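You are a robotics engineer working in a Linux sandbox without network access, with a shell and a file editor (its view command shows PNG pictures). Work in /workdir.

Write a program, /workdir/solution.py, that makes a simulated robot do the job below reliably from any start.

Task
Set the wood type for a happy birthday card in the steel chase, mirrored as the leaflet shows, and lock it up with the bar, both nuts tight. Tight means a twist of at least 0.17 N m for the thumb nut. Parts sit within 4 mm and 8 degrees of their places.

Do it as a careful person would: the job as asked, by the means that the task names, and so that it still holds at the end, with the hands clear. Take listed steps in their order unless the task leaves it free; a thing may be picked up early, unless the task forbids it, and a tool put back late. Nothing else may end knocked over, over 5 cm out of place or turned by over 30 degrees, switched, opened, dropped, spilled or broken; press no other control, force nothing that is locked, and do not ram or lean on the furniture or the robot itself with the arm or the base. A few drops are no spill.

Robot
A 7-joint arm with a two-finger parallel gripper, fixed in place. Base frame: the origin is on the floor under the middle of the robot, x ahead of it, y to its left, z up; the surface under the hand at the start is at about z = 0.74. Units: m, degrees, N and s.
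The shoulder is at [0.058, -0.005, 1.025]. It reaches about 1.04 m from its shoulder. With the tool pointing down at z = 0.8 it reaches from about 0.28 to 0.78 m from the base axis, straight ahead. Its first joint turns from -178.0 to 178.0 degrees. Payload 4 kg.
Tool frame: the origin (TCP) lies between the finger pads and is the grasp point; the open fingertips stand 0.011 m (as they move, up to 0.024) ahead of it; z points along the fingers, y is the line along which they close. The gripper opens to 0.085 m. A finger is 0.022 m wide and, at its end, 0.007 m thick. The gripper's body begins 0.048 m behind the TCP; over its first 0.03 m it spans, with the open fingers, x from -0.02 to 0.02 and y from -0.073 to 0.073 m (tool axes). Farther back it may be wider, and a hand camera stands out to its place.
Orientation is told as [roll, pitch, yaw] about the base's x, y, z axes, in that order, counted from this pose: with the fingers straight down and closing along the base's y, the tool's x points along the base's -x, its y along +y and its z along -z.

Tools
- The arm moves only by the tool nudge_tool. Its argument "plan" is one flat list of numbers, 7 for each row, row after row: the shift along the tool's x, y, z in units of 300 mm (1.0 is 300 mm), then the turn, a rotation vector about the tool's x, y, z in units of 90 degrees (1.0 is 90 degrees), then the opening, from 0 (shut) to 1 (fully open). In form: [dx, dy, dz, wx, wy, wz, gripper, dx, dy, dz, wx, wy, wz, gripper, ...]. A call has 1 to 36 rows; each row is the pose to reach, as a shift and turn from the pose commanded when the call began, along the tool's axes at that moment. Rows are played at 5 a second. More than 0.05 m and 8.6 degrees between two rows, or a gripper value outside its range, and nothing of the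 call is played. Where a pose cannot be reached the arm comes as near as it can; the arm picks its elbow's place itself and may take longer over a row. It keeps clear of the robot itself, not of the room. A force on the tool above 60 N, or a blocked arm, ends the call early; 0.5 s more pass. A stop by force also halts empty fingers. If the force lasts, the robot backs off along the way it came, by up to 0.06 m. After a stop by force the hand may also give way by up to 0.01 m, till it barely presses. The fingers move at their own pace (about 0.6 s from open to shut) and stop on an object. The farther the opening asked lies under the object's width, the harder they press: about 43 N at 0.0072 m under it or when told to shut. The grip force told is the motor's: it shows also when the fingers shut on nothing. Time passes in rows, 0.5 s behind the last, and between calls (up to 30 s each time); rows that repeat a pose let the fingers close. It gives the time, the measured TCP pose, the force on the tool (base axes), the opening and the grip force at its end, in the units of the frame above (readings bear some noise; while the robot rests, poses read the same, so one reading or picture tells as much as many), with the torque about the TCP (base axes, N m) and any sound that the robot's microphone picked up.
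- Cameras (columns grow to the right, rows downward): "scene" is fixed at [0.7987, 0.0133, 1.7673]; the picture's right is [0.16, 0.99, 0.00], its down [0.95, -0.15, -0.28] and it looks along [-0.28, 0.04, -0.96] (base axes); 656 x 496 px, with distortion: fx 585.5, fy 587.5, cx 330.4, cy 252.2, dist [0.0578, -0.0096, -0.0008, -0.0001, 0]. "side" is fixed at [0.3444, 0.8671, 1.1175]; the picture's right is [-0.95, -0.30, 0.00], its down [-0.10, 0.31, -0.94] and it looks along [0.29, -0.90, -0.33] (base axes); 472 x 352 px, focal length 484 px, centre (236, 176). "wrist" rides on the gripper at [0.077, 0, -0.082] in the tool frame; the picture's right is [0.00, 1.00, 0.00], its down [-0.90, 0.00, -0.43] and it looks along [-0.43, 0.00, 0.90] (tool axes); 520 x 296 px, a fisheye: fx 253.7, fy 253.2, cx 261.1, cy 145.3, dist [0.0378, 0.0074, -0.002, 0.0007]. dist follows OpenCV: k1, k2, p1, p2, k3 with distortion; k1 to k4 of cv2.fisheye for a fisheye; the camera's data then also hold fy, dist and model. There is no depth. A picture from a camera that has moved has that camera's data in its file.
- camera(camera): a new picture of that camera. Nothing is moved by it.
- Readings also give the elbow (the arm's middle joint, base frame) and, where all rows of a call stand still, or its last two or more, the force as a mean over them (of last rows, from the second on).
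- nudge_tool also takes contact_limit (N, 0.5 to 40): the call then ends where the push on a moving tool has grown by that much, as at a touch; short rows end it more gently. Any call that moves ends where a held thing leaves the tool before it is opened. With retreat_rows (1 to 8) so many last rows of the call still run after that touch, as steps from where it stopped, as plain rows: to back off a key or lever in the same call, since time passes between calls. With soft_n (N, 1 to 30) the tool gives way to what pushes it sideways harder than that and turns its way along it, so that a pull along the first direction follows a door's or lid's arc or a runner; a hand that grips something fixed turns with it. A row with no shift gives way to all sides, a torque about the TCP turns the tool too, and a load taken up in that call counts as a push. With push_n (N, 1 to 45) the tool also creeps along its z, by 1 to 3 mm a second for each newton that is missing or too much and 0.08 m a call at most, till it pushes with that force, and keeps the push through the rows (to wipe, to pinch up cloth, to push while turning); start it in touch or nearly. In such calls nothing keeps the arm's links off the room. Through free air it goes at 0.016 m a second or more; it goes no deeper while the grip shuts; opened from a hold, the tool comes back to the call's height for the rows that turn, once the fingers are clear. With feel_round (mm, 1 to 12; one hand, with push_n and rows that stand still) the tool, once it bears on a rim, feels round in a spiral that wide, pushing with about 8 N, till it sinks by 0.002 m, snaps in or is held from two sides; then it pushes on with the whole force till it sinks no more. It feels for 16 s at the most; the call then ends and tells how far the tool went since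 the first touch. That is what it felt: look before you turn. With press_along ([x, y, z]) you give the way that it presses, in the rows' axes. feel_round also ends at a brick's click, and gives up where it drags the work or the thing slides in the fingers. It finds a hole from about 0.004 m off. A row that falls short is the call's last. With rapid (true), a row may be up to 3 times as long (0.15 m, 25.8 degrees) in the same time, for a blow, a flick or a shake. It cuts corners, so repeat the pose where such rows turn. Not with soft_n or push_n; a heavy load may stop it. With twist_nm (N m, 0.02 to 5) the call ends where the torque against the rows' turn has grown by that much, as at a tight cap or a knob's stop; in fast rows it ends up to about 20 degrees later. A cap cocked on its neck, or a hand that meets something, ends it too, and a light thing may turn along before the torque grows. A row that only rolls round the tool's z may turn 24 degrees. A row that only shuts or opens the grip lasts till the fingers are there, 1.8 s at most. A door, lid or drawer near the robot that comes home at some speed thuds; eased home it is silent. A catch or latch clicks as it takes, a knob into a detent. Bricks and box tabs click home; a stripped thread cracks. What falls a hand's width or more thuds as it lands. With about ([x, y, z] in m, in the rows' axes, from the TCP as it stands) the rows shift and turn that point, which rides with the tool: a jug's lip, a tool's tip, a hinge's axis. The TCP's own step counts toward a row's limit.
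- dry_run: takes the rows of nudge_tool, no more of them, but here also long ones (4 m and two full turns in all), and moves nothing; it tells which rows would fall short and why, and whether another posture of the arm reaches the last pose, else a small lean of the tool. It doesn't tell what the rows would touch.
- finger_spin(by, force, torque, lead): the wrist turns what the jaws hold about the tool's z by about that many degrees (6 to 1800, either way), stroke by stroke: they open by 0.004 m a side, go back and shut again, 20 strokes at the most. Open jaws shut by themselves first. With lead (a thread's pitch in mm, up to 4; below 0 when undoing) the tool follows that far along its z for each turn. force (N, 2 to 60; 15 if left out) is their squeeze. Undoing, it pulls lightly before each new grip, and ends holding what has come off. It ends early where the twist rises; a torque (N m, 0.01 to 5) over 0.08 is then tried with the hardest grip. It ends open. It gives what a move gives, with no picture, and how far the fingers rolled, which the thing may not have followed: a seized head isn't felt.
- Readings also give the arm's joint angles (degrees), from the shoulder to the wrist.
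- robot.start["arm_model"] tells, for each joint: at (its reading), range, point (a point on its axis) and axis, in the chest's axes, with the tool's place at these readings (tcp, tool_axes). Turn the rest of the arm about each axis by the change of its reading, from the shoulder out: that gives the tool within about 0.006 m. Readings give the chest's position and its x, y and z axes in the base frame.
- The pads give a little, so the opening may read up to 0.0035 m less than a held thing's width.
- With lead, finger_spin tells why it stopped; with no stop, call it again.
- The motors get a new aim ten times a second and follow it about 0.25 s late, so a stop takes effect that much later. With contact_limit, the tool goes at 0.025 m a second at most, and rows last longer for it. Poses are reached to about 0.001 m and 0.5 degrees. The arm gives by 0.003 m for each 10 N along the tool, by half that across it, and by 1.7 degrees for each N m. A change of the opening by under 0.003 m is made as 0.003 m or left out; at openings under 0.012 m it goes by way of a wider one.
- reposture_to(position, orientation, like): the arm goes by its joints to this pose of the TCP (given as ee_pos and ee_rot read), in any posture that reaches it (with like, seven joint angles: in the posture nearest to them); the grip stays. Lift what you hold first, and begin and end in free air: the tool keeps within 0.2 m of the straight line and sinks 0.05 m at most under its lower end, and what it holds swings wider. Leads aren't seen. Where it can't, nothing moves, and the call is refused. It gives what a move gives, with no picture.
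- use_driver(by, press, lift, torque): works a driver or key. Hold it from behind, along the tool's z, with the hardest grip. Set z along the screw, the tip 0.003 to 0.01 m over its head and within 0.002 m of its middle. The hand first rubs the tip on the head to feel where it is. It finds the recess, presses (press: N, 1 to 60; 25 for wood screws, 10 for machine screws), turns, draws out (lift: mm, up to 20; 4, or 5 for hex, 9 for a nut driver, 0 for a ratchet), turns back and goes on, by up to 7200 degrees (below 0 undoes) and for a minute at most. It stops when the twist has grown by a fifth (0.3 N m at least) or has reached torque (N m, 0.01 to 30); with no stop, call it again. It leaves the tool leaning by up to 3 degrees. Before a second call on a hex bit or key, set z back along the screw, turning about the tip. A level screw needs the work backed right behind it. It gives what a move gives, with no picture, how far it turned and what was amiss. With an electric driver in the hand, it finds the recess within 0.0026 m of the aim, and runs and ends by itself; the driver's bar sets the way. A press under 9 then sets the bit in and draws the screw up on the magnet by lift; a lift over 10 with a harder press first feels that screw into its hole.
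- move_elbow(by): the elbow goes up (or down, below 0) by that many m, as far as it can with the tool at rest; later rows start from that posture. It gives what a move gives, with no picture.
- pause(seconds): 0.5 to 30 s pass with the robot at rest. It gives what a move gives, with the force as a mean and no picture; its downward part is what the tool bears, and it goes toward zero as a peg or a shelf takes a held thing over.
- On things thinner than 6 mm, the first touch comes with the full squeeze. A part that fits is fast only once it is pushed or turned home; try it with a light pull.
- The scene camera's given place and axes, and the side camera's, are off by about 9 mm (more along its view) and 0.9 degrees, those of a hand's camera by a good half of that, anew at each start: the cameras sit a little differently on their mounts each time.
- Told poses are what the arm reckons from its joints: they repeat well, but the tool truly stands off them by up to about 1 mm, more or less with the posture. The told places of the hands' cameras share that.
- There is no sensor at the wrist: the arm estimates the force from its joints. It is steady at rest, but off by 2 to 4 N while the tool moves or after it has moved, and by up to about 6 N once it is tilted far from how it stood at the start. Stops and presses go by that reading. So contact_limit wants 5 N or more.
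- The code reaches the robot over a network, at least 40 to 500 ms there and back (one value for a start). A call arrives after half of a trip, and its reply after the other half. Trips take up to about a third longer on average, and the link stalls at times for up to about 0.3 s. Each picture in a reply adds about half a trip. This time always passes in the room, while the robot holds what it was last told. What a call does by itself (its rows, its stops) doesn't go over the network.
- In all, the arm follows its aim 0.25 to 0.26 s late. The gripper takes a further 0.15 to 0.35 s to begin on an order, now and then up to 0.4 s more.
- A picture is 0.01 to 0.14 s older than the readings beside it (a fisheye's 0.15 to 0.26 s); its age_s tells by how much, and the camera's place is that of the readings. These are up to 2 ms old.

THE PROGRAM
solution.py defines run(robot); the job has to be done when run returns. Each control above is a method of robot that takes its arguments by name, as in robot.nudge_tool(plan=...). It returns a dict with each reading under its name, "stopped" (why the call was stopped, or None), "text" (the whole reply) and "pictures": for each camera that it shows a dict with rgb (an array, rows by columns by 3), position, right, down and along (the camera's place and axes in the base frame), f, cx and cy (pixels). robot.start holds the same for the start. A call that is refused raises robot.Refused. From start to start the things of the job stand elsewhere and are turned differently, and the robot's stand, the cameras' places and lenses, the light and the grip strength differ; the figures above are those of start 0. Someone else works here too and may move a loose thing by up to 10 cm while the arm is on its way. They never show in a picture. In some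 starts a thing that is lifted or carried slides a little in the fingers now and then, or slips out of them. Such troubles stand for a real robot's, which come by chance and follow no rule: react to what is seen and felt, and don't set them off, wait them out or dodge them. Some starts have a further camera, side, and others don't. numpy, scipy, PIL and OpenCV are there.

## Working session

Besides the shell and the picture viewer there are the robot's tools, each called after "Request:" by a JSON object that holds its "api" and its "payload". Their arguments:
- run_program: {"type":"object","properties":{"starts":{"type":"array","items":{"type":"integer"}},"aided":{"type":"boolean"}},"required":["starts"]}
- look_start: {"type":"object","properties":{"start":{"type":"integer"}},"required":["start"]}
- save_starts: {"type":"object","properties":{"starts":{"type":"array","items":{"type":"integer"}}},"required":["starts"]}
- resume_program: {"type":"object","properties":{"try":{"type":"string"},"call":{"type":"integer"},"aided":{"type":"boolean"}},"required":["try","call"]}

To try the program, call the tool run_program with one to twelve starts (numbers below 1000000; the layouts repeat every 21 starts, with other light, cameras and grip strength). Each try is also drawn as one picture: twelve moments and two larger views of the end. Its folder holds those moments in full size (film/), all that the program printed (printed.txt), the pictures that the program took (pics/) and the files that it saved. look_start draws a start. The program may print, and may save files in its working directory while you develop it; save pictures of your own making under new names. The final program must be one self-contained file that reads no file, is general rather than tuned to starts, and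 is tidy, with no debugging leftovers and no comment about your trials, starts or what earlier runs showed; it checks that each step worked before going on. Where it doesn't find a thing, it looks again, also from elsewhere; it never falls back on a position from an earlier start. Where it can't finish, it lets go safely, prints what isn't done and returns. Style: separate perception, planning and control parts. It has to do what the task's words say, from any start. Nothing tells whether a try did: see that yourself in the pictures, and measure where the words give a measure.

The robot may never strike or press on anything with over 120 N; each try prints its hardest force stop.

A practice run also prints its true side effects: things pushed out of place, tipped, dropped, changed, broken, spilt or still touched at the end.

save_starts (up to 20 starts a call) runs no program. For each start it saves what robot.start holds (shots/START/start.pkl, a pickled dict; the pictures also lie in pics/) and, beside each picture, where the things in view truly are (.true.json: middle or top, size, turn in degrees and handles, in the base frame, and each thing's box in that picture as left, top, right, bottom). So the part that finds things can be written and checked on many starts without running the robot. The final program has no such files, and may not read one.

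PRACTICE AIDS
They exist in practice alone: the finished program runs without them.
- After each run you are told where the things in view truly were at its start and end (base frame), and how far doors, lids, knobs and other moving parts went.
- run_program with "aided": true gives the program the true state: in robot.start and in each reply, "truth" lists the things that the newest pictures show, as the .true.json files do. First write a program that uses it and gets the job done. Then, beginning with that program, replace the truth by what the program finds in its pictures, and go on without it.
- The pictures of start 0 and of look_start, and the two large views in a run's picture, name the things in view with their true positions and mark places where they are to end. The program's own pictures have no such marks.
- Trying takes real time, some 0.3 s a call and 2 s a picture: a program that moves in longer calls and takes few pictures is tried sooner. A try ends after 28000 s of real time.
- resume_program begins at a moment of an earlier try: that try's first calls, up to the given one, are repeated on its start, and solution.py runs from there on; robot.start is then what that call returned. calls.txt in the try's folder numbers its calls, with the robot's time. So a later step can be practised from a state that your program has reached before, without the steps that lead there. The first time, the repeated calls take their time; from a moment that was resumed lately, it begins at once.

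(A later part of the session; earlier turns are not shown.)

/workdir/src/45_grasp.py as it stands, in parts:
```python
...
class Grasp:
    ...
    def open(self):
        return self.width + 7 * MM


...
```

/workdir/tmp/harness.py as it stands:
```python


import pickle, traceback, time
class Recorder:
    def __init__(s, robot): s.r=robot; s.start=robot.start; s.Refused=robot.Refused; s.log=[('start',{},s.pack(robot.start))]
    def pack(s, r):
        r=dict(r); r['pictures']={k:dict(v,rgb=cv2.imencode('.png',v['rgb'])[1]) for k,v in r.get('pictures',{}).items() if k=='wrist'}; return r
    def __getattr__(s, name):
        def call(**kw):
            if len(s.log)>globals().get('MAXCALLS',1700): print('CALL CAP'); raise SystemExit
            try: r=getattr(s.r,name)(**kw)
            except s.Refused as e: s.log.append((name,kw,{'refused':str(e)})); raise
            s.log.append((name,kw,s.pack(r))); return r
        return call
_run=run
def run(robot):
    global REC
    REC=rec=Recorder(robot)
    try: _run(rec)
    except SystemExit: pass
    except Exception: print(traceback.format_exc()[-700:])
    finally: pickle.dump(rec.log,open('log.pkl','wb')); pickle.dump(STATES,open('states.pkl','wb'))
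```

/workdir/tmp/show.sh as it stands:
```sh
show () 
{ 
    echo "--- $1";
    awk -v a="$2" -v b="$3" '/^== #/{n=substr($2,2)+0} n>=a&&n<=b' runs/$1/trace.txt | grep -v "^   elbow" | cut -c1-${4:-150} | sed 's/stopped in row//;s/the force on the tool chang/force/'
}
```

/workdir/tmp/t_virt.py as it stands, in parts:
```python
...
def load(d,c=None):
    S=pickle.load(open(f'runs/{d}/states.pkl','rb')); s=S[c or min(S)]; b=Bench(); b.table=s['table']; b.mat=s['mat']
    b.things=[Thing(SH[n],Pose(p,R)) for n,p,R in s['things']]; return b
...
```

View /workdir/runs/034_start44/film.png

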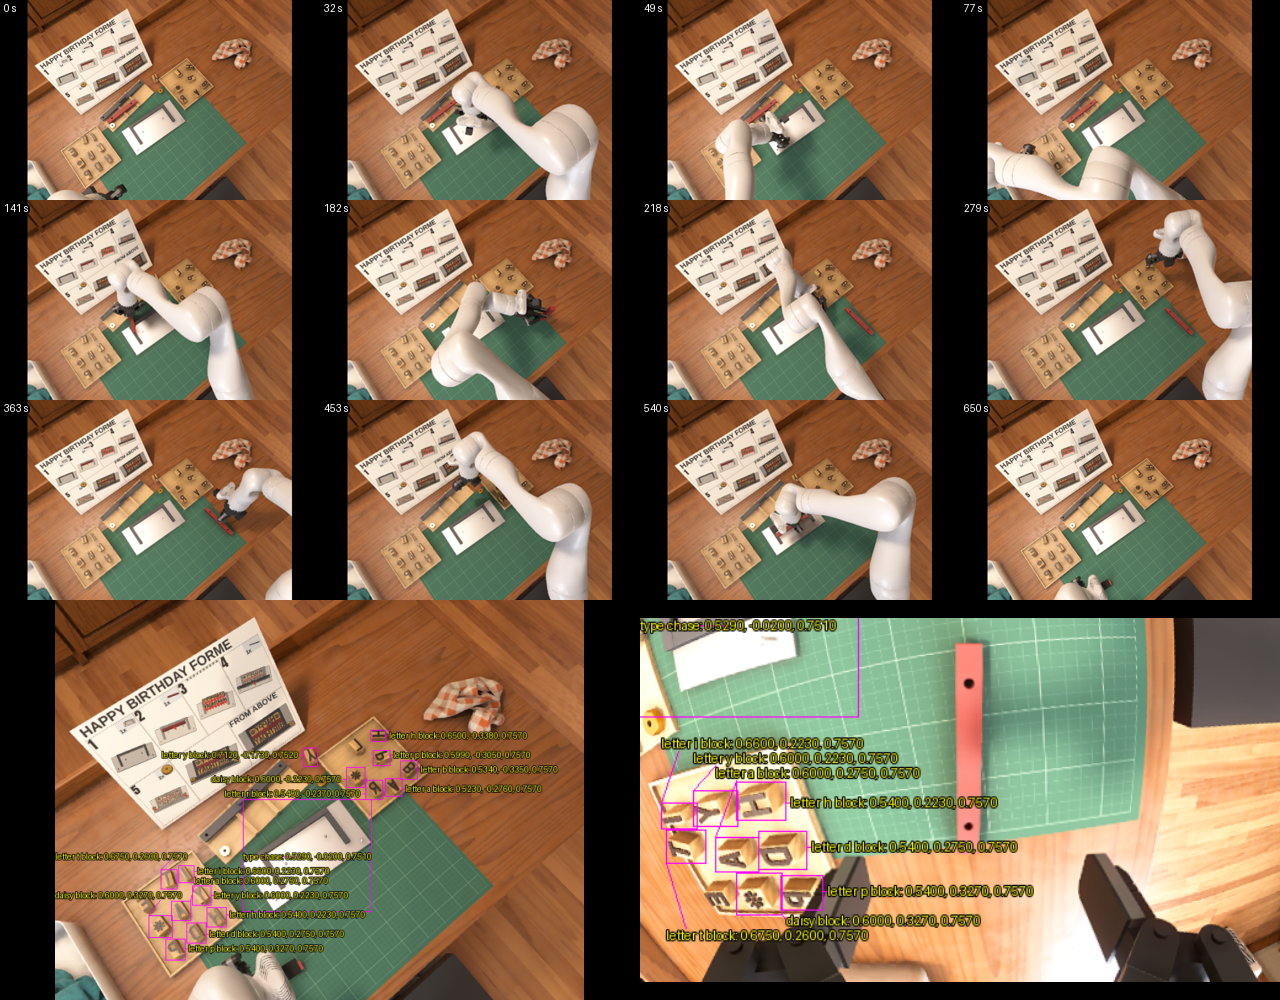

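```bash
cd /workdir && python - <<'E'
import pickle,numpy as np
L=pickle.load(open('/workdir/runs/034_start44/log.pkl','rb'))
for i in range(106,116):
    n,k,r=L[i]
    if 'ee_pos' in r: print(i,n,len(k.get('plan',[]))//7,np.round(r['ee_pos'],3),r['ee_rot'],r['joint angles'],[l for l in r['text'].split('\n') if 'reach' in l][:1])
E
. tmp/show.sh; F() { grep -v "chase True\|^   adopt \[\] \|confirm tray\|confirm board\|adopt \[('tray\|adopt \[('board\|adopt \[('chase\|missing \[\]\|move  at\|in hand\|adopt \[('[A-Zn]"; }; show 034_start52 95 540 125 | F | awk '!/examined.*-> \[\]|suspects/ || (++n<=4)' | head -48
```

```text
106 nudge_tool 18 [ 0.383 -0.268  0.767] [-0.3, 60.0, 2.7] [-4.8, 82.5, 49.4, 57.1, -12.7, 102.2, -133.1] []
107 nudge_tool 3 [ 0.383 -0.268  0.767] [-0.3, 60.0, 2.7] [-4.8, 82.5, 49.4, 57.1, -12.7, 102.2, -133.1] []
108 nudge_tool 5 [ 0.383 -0.268  0.81 ] [-0.3, 59.9, 2.8] [-4.0, 78.3, 50.6, 59.1, -10.5, 103.9, -131.0] []
110 nudge_tool 36 [ 0.465 -0.129  0.812] [-0.3, 59.9, 2.8] [-3.2, 77.0, 20.7, 43.8, -1.0, 118.1, -157.7] ['out of reach, approached as far as the arm can: row 5 (row 5: joint 6 at its end (1 is at the shoulder); short by 0.018 m and 0.0 degrees)']
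111 nudge_tool 3 [ 0.465 -0.129  0.812] [-0.3, 59.9, 2.8] [-3.2, 77.0, 20.8, 43.9, -1.0, 118.1, -157.7] []
112 nudge_tool 8 [ 0.466 -0.129  0.82 ] [-0.2, 59.2, 2.9] [-2.3, 75.9, 23.2, 44.9, -2.6, 117.7, -156.3] ['out of reach, approached as far as the arm can: row 1 (row 1: joint 6 at its end (1 is at the shoulder); short by 0.029 m and 0.0 degrees)']
113 reposture_to 0 [ 0.475 -0.     1.089] [0.1, 7.9, -179.9] [-3.5, 8.5, -4.0, 89.9, 0.8, 73.7, -0.5] []
114 nudge_tool 3 [ 0.475 -0.     1.088] [-0.2, 8.2, 180.0] [-3.7, 8.4, -3.9, 90.3, 0.4, 73.2, -0.1] []
--- 034_start52
== #95 t229 the spacer
   confirm spacer True 0.91 moved 0.1 -0.1 0.0 -0.0 0.0 0.6 
   #101 picked at 420.1 314.5 822.0 side 2 slant 0 w 18.0 open 18.0 grasp -22.4 0.0 27.9 tilt 60 j 40.7 46.7 -35.2 89.8 52.6 
   DROP -278.5 17.4 66.1 5.3 -37.1 15.5
  !! TROUBLE #104 test drop
  recover #104 
   adopt [('spacer', 0, '0', '454.1 269.2 748.0')] ['0.71'] doubt []
   examined spacer 453.8 269.2 748.0 5 -> [('spacer', 0)]
== #123 t294 the spacer
   confirm spacer True 0.76 moved 0.1 0.1 -0.0 0.0 0.0 -0.0 
   #128 picked at 454.2 269.3 748.0 side 0 slant 0 w 18.0 open 18.0 grasp 0.0 0.0 29.6 tilt 0 j 50.7 43.0 25.6 99.5 -25.3 43.
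   #132 move STOP  6: force at 0.6 0.9 9.3 0.2 0.0 0.1 F -0.6 2.4 -0.3
   #136 move STOP  6: force at 0.1 0.0 9.7 0.2 -0.1 0.1 F -0.1 2.1 -1.0
   #140 move STOP  5: force at 0.8 -0.6 9.5 -0.3 0.1 0.1 F -1.0 1.6 0.2
   #144 move STOP  5: force at 0.0 -0.2 9.4 0.1 -0.0 -0.2 F -0.3 0.6 -1.2
   #148 move STOP  5: force at -1.5 -0.0 9.4 -0.0 -0.1 0.0 F -1.4 0.3 -1.7
   #152 move STOP  6: force at 0.3 1.0 9.2 -0.0 -0.0 -0.0 F -0.2 1.4 -2.2
  !! TROUBLE #152 it does not go down
  recover #152 afresh
   adopt [('bar', 0, '0', '772.2 49.9 764.6')] ['1.92', '1.40', '1.40', '1.23', '1.12', '0.71'] doubt []
   adopt [('spacer', 1, '8', '419.2 307.5 748.4')] ['1.55', '1.22', '1.10', '1.08', '1.06', '0.95'] doubt ['spacer', 'spacer'
== #214 t471 the spacer
   confirm spacer False 0.26 moved 0.0 0.0 0.0 0.0 0.0 0.0 
   confirm spacer True 0.52 moved -2.6 -1.4 0.0 0.0 -0.0 0.4 
  !! TROUBLE #223 the grip missed
  recover #223 
== #230 t522 the spacer
   confirm spacer True 0.47 moved 2.7 -1.0 -0.0 -0.0 -0.0 0.0 
  !! TROUBLE #235 the grip missed
  recover #235 
== #242 t544 the spacer
   confirm spacer True 0.49 moved 0.4 -0.4 -0.0 -0.0 0.0 -0.0 
  !! TROUBLE #247 the grip missed
  recover #247 afresh
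   adopt [('bar', 0, '0', '772.0 49.9 764.5')] ['1.91', '1.40', '1.19', '1.15', '0.72'] doubt []
   examined spacer 431.3 303.6 749.4 5 -> []
   examined spacer 426.8 307.0 748.0 5 -> []
   examined spacer 623.3 522.5 741.8 3 -> []
   examined spacer 286.2 22.3 747.9 2 -> []
known chase leaflet tray tray board bar nut nut E T D I A * Y A Y P P H H R L * B | missing ['spacer'] table 740.5
   missing ['spacer']
== #363 t823 the spacer
   adopt [('spacer', 1, '0', '433.6 305.7 749.5')] ['1.42', '1.22', '1.21', '1.01', '1.00', '0.97'] doubt ['spacer', 'spacer'
== #522 t1153 the spacer
   confirm spacer True 0.52 moved -1.7 -0.9 -0.0 -0.0 0.0 -0.0 
   #525 move STOP  10: the force on the tool chan at 431.5 292.1 780.6 F 0.2 1.8 1.4
  !! TROUBLE #525 the hand met something
```

```bash
cd /workdir && . tmp/show.sh; show 034_start52 640 790 135 | grep -v "chase True\|^   adopt \[\] " | awk '/bottom row/{p=1} p' | head -22; grep -n "Y " runs/034_start52/trace.txt | grep -i "confirm" | tail -5 | cut -c1-130; show 034_start55 590 1240 130 | grep -v "chase True\|^   adopt \[\] " | awk '!/examined.*-> \[\]|suspects/ || (++n<=6)' | head -30
```

```text
== #732 t1614 Y in the bottom row
   confirm Y True 0.84 moved 0.3 0.3 -0.0 -0.0 0.0 0.0 
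   #737 picked at 772.1 -133.2 751.9 side 0 slant 0 w 21.5 open 21.8 grasp 0.0 3.3 37.1 tilt 7 j -11.6 65.5 -1.4 42.0 0.3 65.3 6.9
   in hand: ('-0.7 0.0 0.4 -0.0 -0.5 -0.6', '0.71')
   #740 move STOP  18: the force on the tool chan at 290.8 -125.2 -6.0 0.2 -0.1 38.5 F 0.6 1.0 1.7
   confirm Y True 0.71 moved -0.3 0.0 -0.0 -0.0 -0.0 0.0 
== #743 t1640 Y in the bottom row
   confirm Y True 0.81 moved -0.5 -0.3 -0.0 0.0 0.0 -0.3 
   #749 picked at 479.2 -210.3 752.1 side 0 slant 0 w 21.5 open 21.8 grasp 0.0 0.0 37.3 tilt 0 j -42.2 42.5 -23.9 99.9 23.8 42.7 69.3
   in hand: ('-0.2 -0.1 -0.1 0.3 -0.0 -0.4', '0.77')
   #753 move  at 8.3 -1.2 12.8 -0.0 0.2 0.0 F -0.4 1.6 -2.8
   #754 move  at 2.4 0.4 4.1 -0.0 0.2 0.0 F -0.5 1.1 -1.7
   #755 move  at 0.9 0.1 4.4 -0.0 0.2 0.1 F 0.7 3.4 0.7
   confirm Y True 0.79 moved 0.6 -0.6 0.0 0.0 -0.0 -1.1 slot 0.8 0.3 0.0 0.0 0.0 -1.1
== #758 t1670 A in the bottom row
   confirm A True 0.84 moved 0.3 -0.0 -0.0 -0.0 -0.0 -0.3 
   #763 picked at 587.0 -228.1 757.0 side 0 slant 0 w 34.0 open 34.0 grasp 2.0 0.0 36.3 tilt 0 j -39.6 54.5 -31.9 75.2 30.3 58.9 92.7
   in hand: ('-0.4 -0.0 0.5 -0.2 0.6 0.2', '0.75')
   #767 move  at 8.0 -1.2 12.6 -0.0 -0.0 0.0 F -1.3 2.2 -1.2
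   #768 move  at 1.3 0.4 4.0 -0.0 -0.0 0.0 F 0.9 1.1 -1.5
   #769 move  at 1.0 0.0 4.3 0.1 -0.1 -0.1 F 2.5 2.4 -1.5
   confirm A True 0.80 moved 0.0 -1.4 -0.0 0.0 0.0 0.5 slot 1.2 -0.5 -0.0 -0.0 0.0 0.5
187:   confirm Y True 0.74 moved 0.1 -0.6 -0.0 0.0 -0.0 0.9 slot 0.6 -0.1 -0.0 0.0 0.0 0.9
270:   confirm Y True 0.84 moved 0.3 0.3 -0.0 -0.0 0.0 0.0 
274:   confirm Y True 0.71 moved -0.3 0.0 -0.0 -0.0 -0.0 0.0 
276:   confirm Y True 0.81 moved -0.5 -0.3 -0.0 0.0 0.0 -0.3 
284:   confirm Y True 0.79 moved 0.6 -0.6 0.0 0.0 -0.0 -1.1 slot 0.8 0.3 0.0 0.0 0.0 -1.1
--- 034_start55
== #591 t1124 I in the bottom row
   confirm I True 0.75 moved 0.3 0.1 -0.0 -0.0 0.0 0.7 
   #596 picked at 710.1 323.4 756.2 side 0 slant 0 w 34.0 open 33.9 grasp -5.6 0.0 39.6 tilt 7 j 18.4 72.3 -24.0 28.4 16.9 78.0 60
   DROP -238.2 -188.3 39.7 0.4 -0.6 69.8
  !! TROUBLE #599 test drop
  recover #599 
   suspects I [(1, '558.1 299.6 743.1'), (1, '766.5 230.2 758.7')]
   suspects I [(1, '588.3 102.0 775.3')]
   examined I 588.3 102.0 775.3 5 -> []
   missing ['I']
== #617 t1175 I in the bottom row
   examined I 666.5 -84.9 751.4 5 -> []
   examined I 676.1 96.0 751.4 5 -> []
   examined I 674.8 62.0 751.4 5 -> []
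   adopt [('T', 0, '5', '510.8 91.5 772.7')] ['0.75', '0.65', '0.64', '0.59', '0.57', '0.56'] doubt ['H', 'I', 'D', 'L', 'A']
   adopt [('I', 1, '0', '707.2 342.7 751.1')] ['0.69'] doubt []
   examined I 707.4 344.3 751.1 5 -> [('I', 1)]
== #1227 t2572 I in the bottom row
   confirm T False 0.24 moved 0.0 0.0 0.0 0.0 0.0 0.0 slot -50.9 -18.5 14.9 -4.0 3.5 -2.8
   confirm T False -0.04 moved 0.0 0.0 0.0 0.0 0.0 0.0 slot -50.9 -18.5 14.9 -4.0 3.5 -2.8
  !! TROUBLE #1232 it is not where it was
  recover #1232 
   confirm D False 0.55 moved 0.0 0.0 0.0 0.0 0.0 0.0 slot -81.7 0.0 0.0 0.0 0.0 0.0
   review dropped ['D']
   adopt [('D', 0, '0', '544.0 79.5 757.6')] ['0.80'] doubt []
   examined D 545.1 79.7 757.7 5 -> [('D', 0)]
   missing []
```

```bash
cd /workdir; ls; wc -l src/*.py; cat build.sh
```

```text
__pycache__
build.sh
explore_lib.py
pics
runs
shots
solution.py
src
start0
tmp
   89 src/00_head.py
  218 src/10_shapes.py
   27 src/15_hand.py
  133 src/20_view.py
  222 src/30_find.py
  279 src/35_bench.py
  187 src/40_plan.py
  248 src/45_grasp.py
  107 src/50_arm.py
  505 src/60_job.py
 2015 total
#!/bin/sh
cd /workdir; cat src/*.py > solution.py
if [ "$1" = resume ]; then python - "$2" "$3" >> solution.py <<'P'
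import sys,pickle,base64
s=pickle.load(open(f'/workdir/runs/{sys.argv[1]}/states.pkl','rb'))[int(sys.argv[2])]
print('\nRESUME=%r\nCALL0=%s'%(base64.b64encode(pickle.dumps(s)),sys.argv[2]))
P
fi
[ "$1" = final ] || cat tmp/trace.py tmp/harness.py >> solution.py
[ -n "$EXTRA" ] && cat $EXTRA >> solution.py
python -m py_compile solution.py
```

```bash
cd /workdir; cat src/60_job.py
```

```text
# =============================================================================
# Control: looking
# =============================================================================

WHOLE_TABLE = Patch((0.6, 0), (0.42, 0.75), 4 * MM)
TRIANGLE = [(-0.03, -0.06), (0.04, 0), (-0.03, 0.06)]
SQUARE = [(-0.06, -0.06), (0.05, -0.06), (0.05, 0.06), (-0.06, 0.06)]
LINE = [(0, -0.12), (0, 0), (0, 0.12)]
LOW, ON_BOARD, ON_TYPE = 3 * MM, 10 * MM, 29 * MM


class Scout:
    """Takes the camera round and keeps the bench up to date."""

    def __init__(self, arm, bench, slots):
        self.arm, self.bench = arm, bench
        self.stock = Counter([slot.shape for slot in slots] + [BLOCKS[name] for name in SPARE_TYPE])

    def travel(self, goal, rest=2):
        arm = self.arm
        legs = route(arm.aim, arm.joint, goal, max(arm.opening, arm.asked), arm.load, self.bench)
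        if legs is None:
            raise Trouble("there is no clear way")
        stopped = arm.move(*legs or [goal], rest=rest)
        if stopped:
            raise Trouble(stopped)
        if not arm.load:
            arm.lift_elbow()

    def look_from(self, poses):
        self.arm.asked = MAX_OPENING
        views = []
        for pose in poses:
            self.travel(pose)
            views.append(self.arm.look())
        return views

    def look_at(self, place, offsets=TRIANGLE, distance=0.22):
        place = np.r_[place[:2], self.bench.table + 0.015]
        return self.look_from(poses_over(place, offsets, distance, self.bench, yaw_and_lean(self.arm.aim)[0]))

    def missing(self):
        return self.stock - Counter(thing.shape for thing in self.bench.things)

    def get_bearings(self):
        """Finds everything afresh. Only what was set in the chase is looked for where it was."""
        arm, bench = self.arm, self.bench
        first_time = not bench.all(CHASE)
        found, far = self.find_chase()
        chase = (found if first_time else bench).chase
        bench.things = [chase, *found.all(LEAFLET), *filter(bench.in_chase, bench.things)]
        bench.move_chase(found.chase.pose)
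        bench.discover_mat(far)
        close = self.look_from(poses_around(chase.pose.p, bench))
        bench.move_chase(fit(chase, far + close, bench.things, (9, 9, 3, 0.3, 0.3, 5), WIDE,
                             camera=arm.camera if first_time else None).pose)
        bench.table = chase.pose.p[2]
        bench.review(close, chase.pose.p, CHASE.radius)
        for shape, count in [(TRAY, 2), (BOARD, 1)]:
            bench.discover(shape, far, WHOLE_TABLE, count)
        for thing in sorted(bench.all(TRAY, BOARD), key=lambda thing: thing.pose.p[1]):
            close += self.look_from(poses_over(thing.pose.p, LINE if thing.shape is BOARD else SQUARE, 0.25, bench))
            bench.confirm(thing, close)
        self.take_stock(close, *bench.extent())

    def find_chase(self):
        """Looks over the whole table, from other places if need be. Returns a bench with the chase, and the views."""
        for swing in (0, 10, -10):
            self.arm.straighten(overview_poses(swing)[0])
            views = self.look_from(overview_poses(swing))
            self.arm.camera.gain = balance(views)
            found = Bench(self.bench.table)
            found.things.append(find_leaflet(views, found.table))
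            found.discover(CHASE, views, WHOLE_TABLE)
            if found.all(CHASE):
                return found, views
        raise Lost("the chase is not to be seen")

    def take_stock(self, views, centre, half):
        """Adds whichever missing parts the pictures show about a place, also where they have fallen on the type."""
        bench, patch = self.bench, Patch(centre[:2], half, 1.3 * MM)
        for floor in (LOW, ON_TYPE):
            doubtful = []
            for shape in (BAR, SPACER):
                if self.missing()[shape]:
                    wider = Patch(centre[:2], half + shape.radius, 3 * MM)
                    doubtful += bench.discover(shape, views, wider, floor=max(floor, ON_BOARD))
            if self.missing()[NUT]:
                doubtful += bench.discover(NUT, views, patch, self.missing()[NUT], floor)
            if floor == LOW or self.missing_type():
                doubtful += bench.discover_type(views, patch, floor)
            for suspect in doubtful:
                if self.missing()[suspect.shape]:
                    self.examine(suspect, views)
            for shape in {shape.width: shape for shape in self.missing_type()}.values():
                for suspect in bench.suspects(shape, views, patch, floor):
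                    self.examine(suspect, views)

    def examine(self, suspect, views):
        """Looks from all round at what may be a missing part."""
        shapes = self.missing_type() if isinstance(suspect.shape, Block) else [suspect.shape]
        if shapes and self.bench.is_free(suspect):
            around = self.look_from(poses_beside(suspect, self.bench))
            self.bench.identify(suspect, shapes, around or views_of(suspect, views))

    def missing_type(self):
        return [shape for shape in self.missing() if isinstance(shape, Block)]

    def look_again(self, place):
        """Brings what is known about one place up to date."""
        views = self.look_at(place)
        if views:
            if self.bench.over_chase(place) and not self.bench.follow_chase(views):
                raise Lost("the chase has moved")
            self.bench.review(views, place, 0.13)
            self.take_stock(views, place, 0.2)

    def search(self, shape, origin):
        """Looks at all the table near the work, from a place outward, until one more part of that shape is known."""
        (centre, half), known = self.bench.extent(), len(self.bench.all(shape))
        places = Patch(centre, half - 0.12, 0.18).at(self.bench.table).reshape(-1, 3)
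        places = places[self.bench.beyond_work(places) < 0.15]
        for place in [origin, *sorted(places, key=lambda place: np.linalg.norm(place - origin))]:
            self.look_again(place)
            if len(self.bench.all(shape)) > known:
                return
        raise Lost("it is not to be found")

    def inspect(self):
        """Looks at the whole forme, so that what is out of place there is known to be."""
        bench = self.bench
        views = self.look_at(bench.chase.pose.p, LINE)
        if not views or not bench.follow_chase(views):
            raise Lost("the chase has moved")
        known = len(bench.things)
        bench.review(views, bench.chase.pose.p, CHASE.radius)
        if len(bench.things) < known:
            self.look_again(bench.chase.pose.p)


# =============================================================================
# Control: handling one part
# =============================================================================

NUT_OPEN, STROKE = 0.030, 260 * DEG
MOST_STROKES = 18
TIGHT, TIMES_FELT = 0.195, 3


class Setter:
    """Picks parts up, puts them down, sets them in the chase and tightens the nuts."""

    def __init__(self, arm, bench, scout):
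        self.arm, self.bench, self.scout = arm, bench, scout

    def approach(self, part, grasp):
        """Brings the open hand over a part and makes sure of it, if need be with a second look from aside."""
        arm, bench = self.arm, self.bench
        arm.asked = grasp.open
        for aside in (0, 0.05):
            self.scout.travel(hover(part.pose @ grasp.hand @ Pose([-aside, 0, 0]), grasp.open, None, bench))
            view = arm.look()
            if bench.confirm(part, [view]):
                break
        else:
            bench.things.remove(part)
            raise Trouble("it is not where it was")
        if isinstance(part.shape, Block) and part.side == 0 and not bench.reread(part, view):
            raise Trouble("it is not what it seemed")
        if aside:
            self.scout.travel(hover(part.pose @ grasp.hand, grasp.open, None, bench))

    def pick(self, part, grasp):
        arm, bench = self.arm, self.bench
        self.approach(part, grasp)
        hand = part.pose @ grasp.hand
        if arm.move(hand.shifted(0.015 * UP), hand, pace=0.005, contact_limit=8):
            raise Trouble("the hand met something")
        arm.grip(0)
        if not arm.grips(grasp.width):
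            arm.grip(grasp.open)
            raise Trouble("the grip missed")
        held = arm.pose.inv() @ part.pose
        arm.load = Thing(part.shape, held.shifted([0, -held.apply(part.shape.middle)[1], 0]))
        bench.things.remove(part)
        if arm.move(arm.aim.shifted(0.02 * UP), pace=0.005, contact_limit=20):
            raise Trouble("it did not come up")

    def carry(self, grasp, goal):
        """Takes the load over a goal and sees how it sits in the hand by now. Returns the picture."""
        arm = self.arm
        self.scout.travel(hover(goal @ arm.load.pose.inv(), arm.opening, arm.load, self.bench))
        view = arm.look()
        held = find_in_hand(arm.load, view) if arm.grips(grasp.width) else None
        if held is None:
            raise Trouble("it is no longer held as it was")
        arm.load, grasp.hand = held, held.pose.inv()
        if not serves(grasp, Thing(held.shape, goal), self.bench, -2.5 * MM):
            raise Trouble("it has slid too far in the fingers")
        view.riders.append(Thing(held.shape, arm.pose @ held.pose))
        return view

    def release(self, part, grasp, pose):
        """Lets go of the load, which comes to rest at that pose, and lifts the hand off it."""
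        arm = self.arm
        arm.grip(max(grasp.open, arm.opening + 5 * MM))
        arm.load, part.pose = None, pose
        self.bench.things.append(part)
        arm.move(hover(arm.aim, grasp.open, None, self.bench), pace=0.015, rest=2)

    def put_down(self, part, grasp, goal):
        """Lowers the load, from over the goal, until it touches down."""
        arm = self.arm
        hand = goal @ arm.load.pose.inv()
        arm.move(hand.shifted(0.02 * UP), hand.shifted(-MM * UP), pace=0.003, contact_limit=6)
        self.release(part, grasp, goal)

    def shift(self, part, grasp, goal):
        """Moves a part to another place outside the chase."""
        self.pick(part, grasp)
        self.deliver(part, grasp, goal)

    def deliver(self, part, grasp, goal):
        self.carry(grasp, goal)
        self.put_down(part, grasp, goal)
        if not self.bench.confirm(part, [self.arm.look()]):
            self.bench.things.remove(part)
            raise Trouble("it did not stay as it was put down")

    def park(self, part, grasp):
        """Gets rid of a load that cannot be taken to its goal."""
        arm = self.arm
        arm.grip(0)
        if arm.opening > 5 * MM:
            goal = plan_parking(part, grasp, self.bench)
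            self.scout.travel(hover(goal @ arm.load.pose.inv(), arm.opening, arm.load, self.bench))
            self.put_down(part, grasp, goal)
        arm.load = None

    def set_in(self, part, grasp, goal, slot):
        """Takes a part to its slot. Where it does not go down, it is lifted, looked at and tried again."""
        arm, bench = self.arm, self.bench
        way_round = Pose(R=turn(round((bench.chase.pose.inv() @ goal).yaw / DEG) * DEG * UP))
        self.pick(part, grasp)
        slid_down = 0
        for dx, dy in [(0, 0), (0, 0), (1.2, 0), (0, -1.2), (-1.2, 0), (0, 1.2)]:
            if not bench.follow_chase([self.carry(grasp, goal)]):
                raise Lost("the chase has moved")
            place = bench.chase.pose @ slot.pose

            def hand_at(x, y, z):
                return place @ Pose(np.array([x + dx, y + dy, z]) * MM) @ way_round @ arm.load.pose.inv()

            def too_high():
                if not arm.grips(grasp.width):
                    raise Trouble("it left the fingers")
                return (place.local((arm.pose @ arm.load.pose).p)[2] - slot.let_go) / MM

            (self.slide_into_row if slot.row else self.lower_onto_pins)(slot, hand_at)
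            if slot.shape is NUT and too_high() > 1.8:
                arm.feel_way_down()
            if slot.shape is NUT and too_high() < -1.1:
                slid_down += 1
            elif too_high() < 1.8:
                break
            if slid_down == 2:
                self.turn_over(part, grasp)
                raise Trouble("it does not take the thread")
        else:
            raise Trouble("it does not go down")
        self.release(part, grasp, place.shifted(slot.let_go * UP * (slot.shape is NUT)) @ way_round)
        view = arm.look()
        bench.follow_chase([view])
        if not bench.confirm(part, [view]):
            bench.things.remove(part)
        if part not in bench.things or not is_in_place(part, slot, bench.chase):
            raise Trouble("it does not sit in its place")

    def slide_into_row(self, slot, hand_at):
        """Down beside its place, over to the spacer, down along it, and up against the row; then it eases off."""
        arm, depth = self.arm, slot.let_go / MM
        beside, along, against = (ROW_GAP, 1.5 * slot.row), 2.0 if slot.first else 1.0, -0.4 * slot.row
        if (arm.move(hand_at(*beside, 27), pace=0.01)
                or arm.move(hand_at(*beside, 12.8), pace=0.004, contact_limit=8)
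                or arm.move(hand_at(along, against, 12.8), hand_at(along, against, depth), pace=0.002, contact_limit=10)):
            return
        arm.move(hand_at(-0.6, against, depth), hand_at(-0.6, against, depth), hand_at(0.6, 0.3 * slot.row, depth),
                 pace=0.002, contact_limit=14)

    def lower_onto_pins(self, slot, hand_at):
        """Straight down. The bar first comes in from the front, and so pushes the type up to the spacer."""
        arm = self.arm
        way = [(-6.5, 28), (-6.5, 18.4), (0.7, 18.4), (0, 18.4)] if slot.shape is BAR else [(0, 13)]
        if not arm.move(*(hand_at(0, y, z) for y, z in way), pace=0.004, rest=1, contact_limit=10):
            arm.move(hand_at(0, 0, -0.5), pace=0.002, contact_limit=6 if slot.shape is NUT else 8)

    def turn_over(self, nut, grasp):
        """Puts down the nut that is held, stands it on its rim, takes it anew and lays it on its other face."""
        arm, bench = self.arm, self.bench
        plan = plan_turning_over(nut, grasp, bench)
        if not plan:
            raise Trouble("there is no room to turn it over")
        self.deliver(nut, grasp, plan[1])
        place = Pose([*nut.pose.p[:2], plan[0].p[2]], plan[0].R)
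        flat, on_rim, aloft = (swing_about(place, height * MM) for height in (5.3, 12.3, 20))
        self.scout.travel(hover(flat[0], grasp.open, None, bench))
        for approach in (flat[:1], on_rim[::-1]):
            if arm.move(*approach, pace=0.005, contact_limit=10):
                raise Trouble("the hand met something")
            self.take_nut()
            arm.move(*aloft, pace=0.005)
            arm.move(on_rim[-1], pace=0.002, contact_limit=6)
            arm.grip(NUT_OPEN)

    def tighten(self, nut, slot):
        """Turns a nut down its stud, stroke by stroke, until the arm feels the twist that is asked for."""
        arm, bench = self.arm, self.bench

        def ready():
            seat = (bench.chase.pose @ slot.pose).p
            tips = max(nut.pose.p[2] + 2 * MM, seat[2] + 5 * MM)
            return hand_pose([*seat[:2], tips + fingertip(NUT_WIDTH)], bearing(seat) + np.pi + STROKE / 2)

        arm.asked = NUT_OPEN
        self.scout.travel(hover(ready(), NUT_OPEN, None, bench))
        felt = 0
        for stroke in range(MOST_STROKES):
            view = arm.look()
            bench.follow_chase([view])
            seat = bench.chase.pose @ slot.pose
            if not bench.gauge(nut, seat, view):
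                raise Trouble("it is not seen on its stud")
            if arm.move(ready(), pace=0.005, contact_limit=8):
                raise Trouble("the hand met something")
            if seat.local(nut.pose.p)[2] > (1.2 if stroke < 10 else 2.5) * MM:
                self.take_nut()
                arm.roll(STROKE, 14 * DEG, MM)
                turned = STROKE
            else:
                felt, turned = self.feel_for_twist(felt)
            arm.grip(NUT_OPEN)
            if felt >= TIMES_FELT:
                arm.rise(bench.table + CARRY_HEIGHT)
                return
            arm.roll(-turned, 20 * DEG)
        raise Trouble("it does not get tight")

    def take_nut(self):
        self.arm.grip(0)
        if not self.arm.grips(NUT_WIDTH):
            self.arm.grip(NUT_OPEN)
            raise Trouble("the grip missed")

    def feel_for_twist(self, felt, steps=32):
        """One slow stroke, which counts on how often the nut has stood the twist; tells that and how far it went.

        The arm's reading drifts as it moves, so a twist is measured by how much it drops when the fingers open.
        """
        arm = self.arm
        idle = arm.twist
        self.take_nut()
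        for step in range(1, steps + 1):
            arm.roll(STROKE / steps, 10 * DEG, 0.7 * MM / steps)
            held = arm.twist
            if held - idle > 0.15:
                arm.grip(NUT_OPEN)
                idle = arm.twist
                felt += held - idle > TIGHT
                if felt >= TIMES_FELT:
                    break
                self.take_nut()
        return felt, STROKE * step / steps


# =============================================================================
# Control: the job
# =============================================================================

MOST_STEPS, MOST_SETBACKS = 150, 7


class Job:
    """Fills the slots in their order, and looks again whenever a step has not worked."""

    def __init__(self, robot):
        self.arm, self.bench, self.slots = Arm(robot), Bench(), forme()
        self.scout = Scout(self.arm, self.bench, self.slots)
        self.setter = Setter(self.arm, self.bench, self.scout)
        self.tight, self.in_hand = set(), None

    def occupant(self, slot):
        return next((t for t in self.bench.all(slot.shape) if is_in_place(t, slot, self.bench.chase)), None)

    def to_do(self):
        if not self.bench.all(CHASE):
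            return self.slots
        return [slot for slot in self.slots if not self.occupant(slot) or slot.shape is NUT and slot not in self.tight]

    def fill(self, slot):
        """Brings a slot one move nearer to being done."""
        bench, setter = self.bench, self.setter
        earlier = self.slots[:self.slots.index(slot)]
        done = [self.occupant(other) for other in earlier]
        bench.fast = done if slot.shape is NUT else done[:1]
        if self.occupant(slot):
            setter.tighten(self.occupant(slot), slot)
            return self.tight.add(slot)
        for other, thing in zip(earlier, done):
            if slot.row and other.row == slot.row:
                thing.pose = bench.chase.pose @ other.pose  # where this block is about to push it
        movable = [thing for thing in bench.things if thing.shape not in FIXTURES and thing not in bench.fast]
        seated = [self.occupant(other) for other in self.slots]
        blocking = [thing for thing in movable if bench.in_chase(thing) and thing not in seated]
        blocking += in_the_way(slot, [thing for thing in movable if thing not in done + blocking], bench)
        parts = [thing for thing in blocking if thing.shape is slot.shape][:1]
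        for thing in blocking:
            if thing not in parts:
                return self.make_room([thing, *neighbours(thing, movable, bench)])
        parts = parts or [thing for thing in bench.all(slot.shape) if thing not in seated]
        if not parts:
            return self.scout.search(slot.shape, self.arm.pose.p)
        for part in parts:
            plan = plan_setting(part, slot, bench)
            if plan:
                return self.handle(setter.set_in, part, plan, slot)
        for part in parts:
            plan = plan_staging(part, slot, bench)
            if plan:
                return self.handle(setter.shift, part, plan)
        return self.make_room(blocking + neighbours(parts[0], movable, bench))

    def make_room(self, things):
        """Takes the first of these things that can be gripped out of the way."""
        for thing in things:
            plan = plan_resting(thing, thing.side, self.bench)
            if plan:
                return self.handle(self.setter.shift, thing, plan)
        raise Trouble("the hand has no room")

    def handle(self, action, part, plan, *more):
        self.in_hand = part, plan[0]
        action(part, *plan, *more)

    def empty_hand(self):
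        if self.arm.load:
            self.setter.park(*self.in_hand)
        self.arm.rise(self.bench.table + CARRY_HEIGHT)

    def recover(self, afresh):
        place = self.arm.pose.p
        self.empty_hand()
        if afresh or not self.bench.all(CHASE):
            self.scout.get_bearings()
        else:
            self.scout.look_again(place)

    def work(self):
        """Returns why the job was given up, or None once it is done."""
        setbacks, inspected, due = Counter(), False, self.scout.get_bearings
        for _ in range(MOST_STEPS):
            slot = next(iter(self.to_do()), None)
            try:
                if due:
                    due()
                    due = None
                elif self.slots[-1] in self.tight:
                    self.bench.fast = []
                    self.scout.inspect()
                    return "it does not look right" if self.to_do() else None
                elif slot.shape in (BAR, NUT) and not self.occupant(slot) and not inspected:
                    self.scout.inspect()
                    inspected = True
                else:
                    inspected = False
                    self.fill(slot)
            except Exception as trouble:  # whatever went wrong, the hand is emptied and the work looked at again
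                setbacks[slot] += 1
                if setbacks[slot] > MOST_SETBACKS:
                    return str(trouble)
                afresh = type(trouble) is not Trouble or due == self.scout.get_bearings or setbacks[slot] % 3 == 0
                due = functools.partial(self.recover, afresh)
        return "it takes too many moves"

    def stand_back(self):
        """Leaves the hand empty, open and well above the work."""
        try:
            self.empty_hand()
        except Trouble:
            self.arm.move(self.arm.aim.shifted(-0.3 * UP), pace=0.004, contact_limit=6)
            self.arm.grip(self.arm.opening + 0.01)
            self.arm.load = None
        self.arm.rise(self.bench.table + 0.12)
        self.arm.grip(MAX_OPENING)


def run(robot):
    job = Job(robot)
    reason = job.work()
    job.stand_back()
    if reason:
        print(f"Stopped ({reason}). Not done: {', '.join(slot.name for slot in job.to_do())}.")
    else:
        print("The type is set and locked up, and both nuts are tight.")
```

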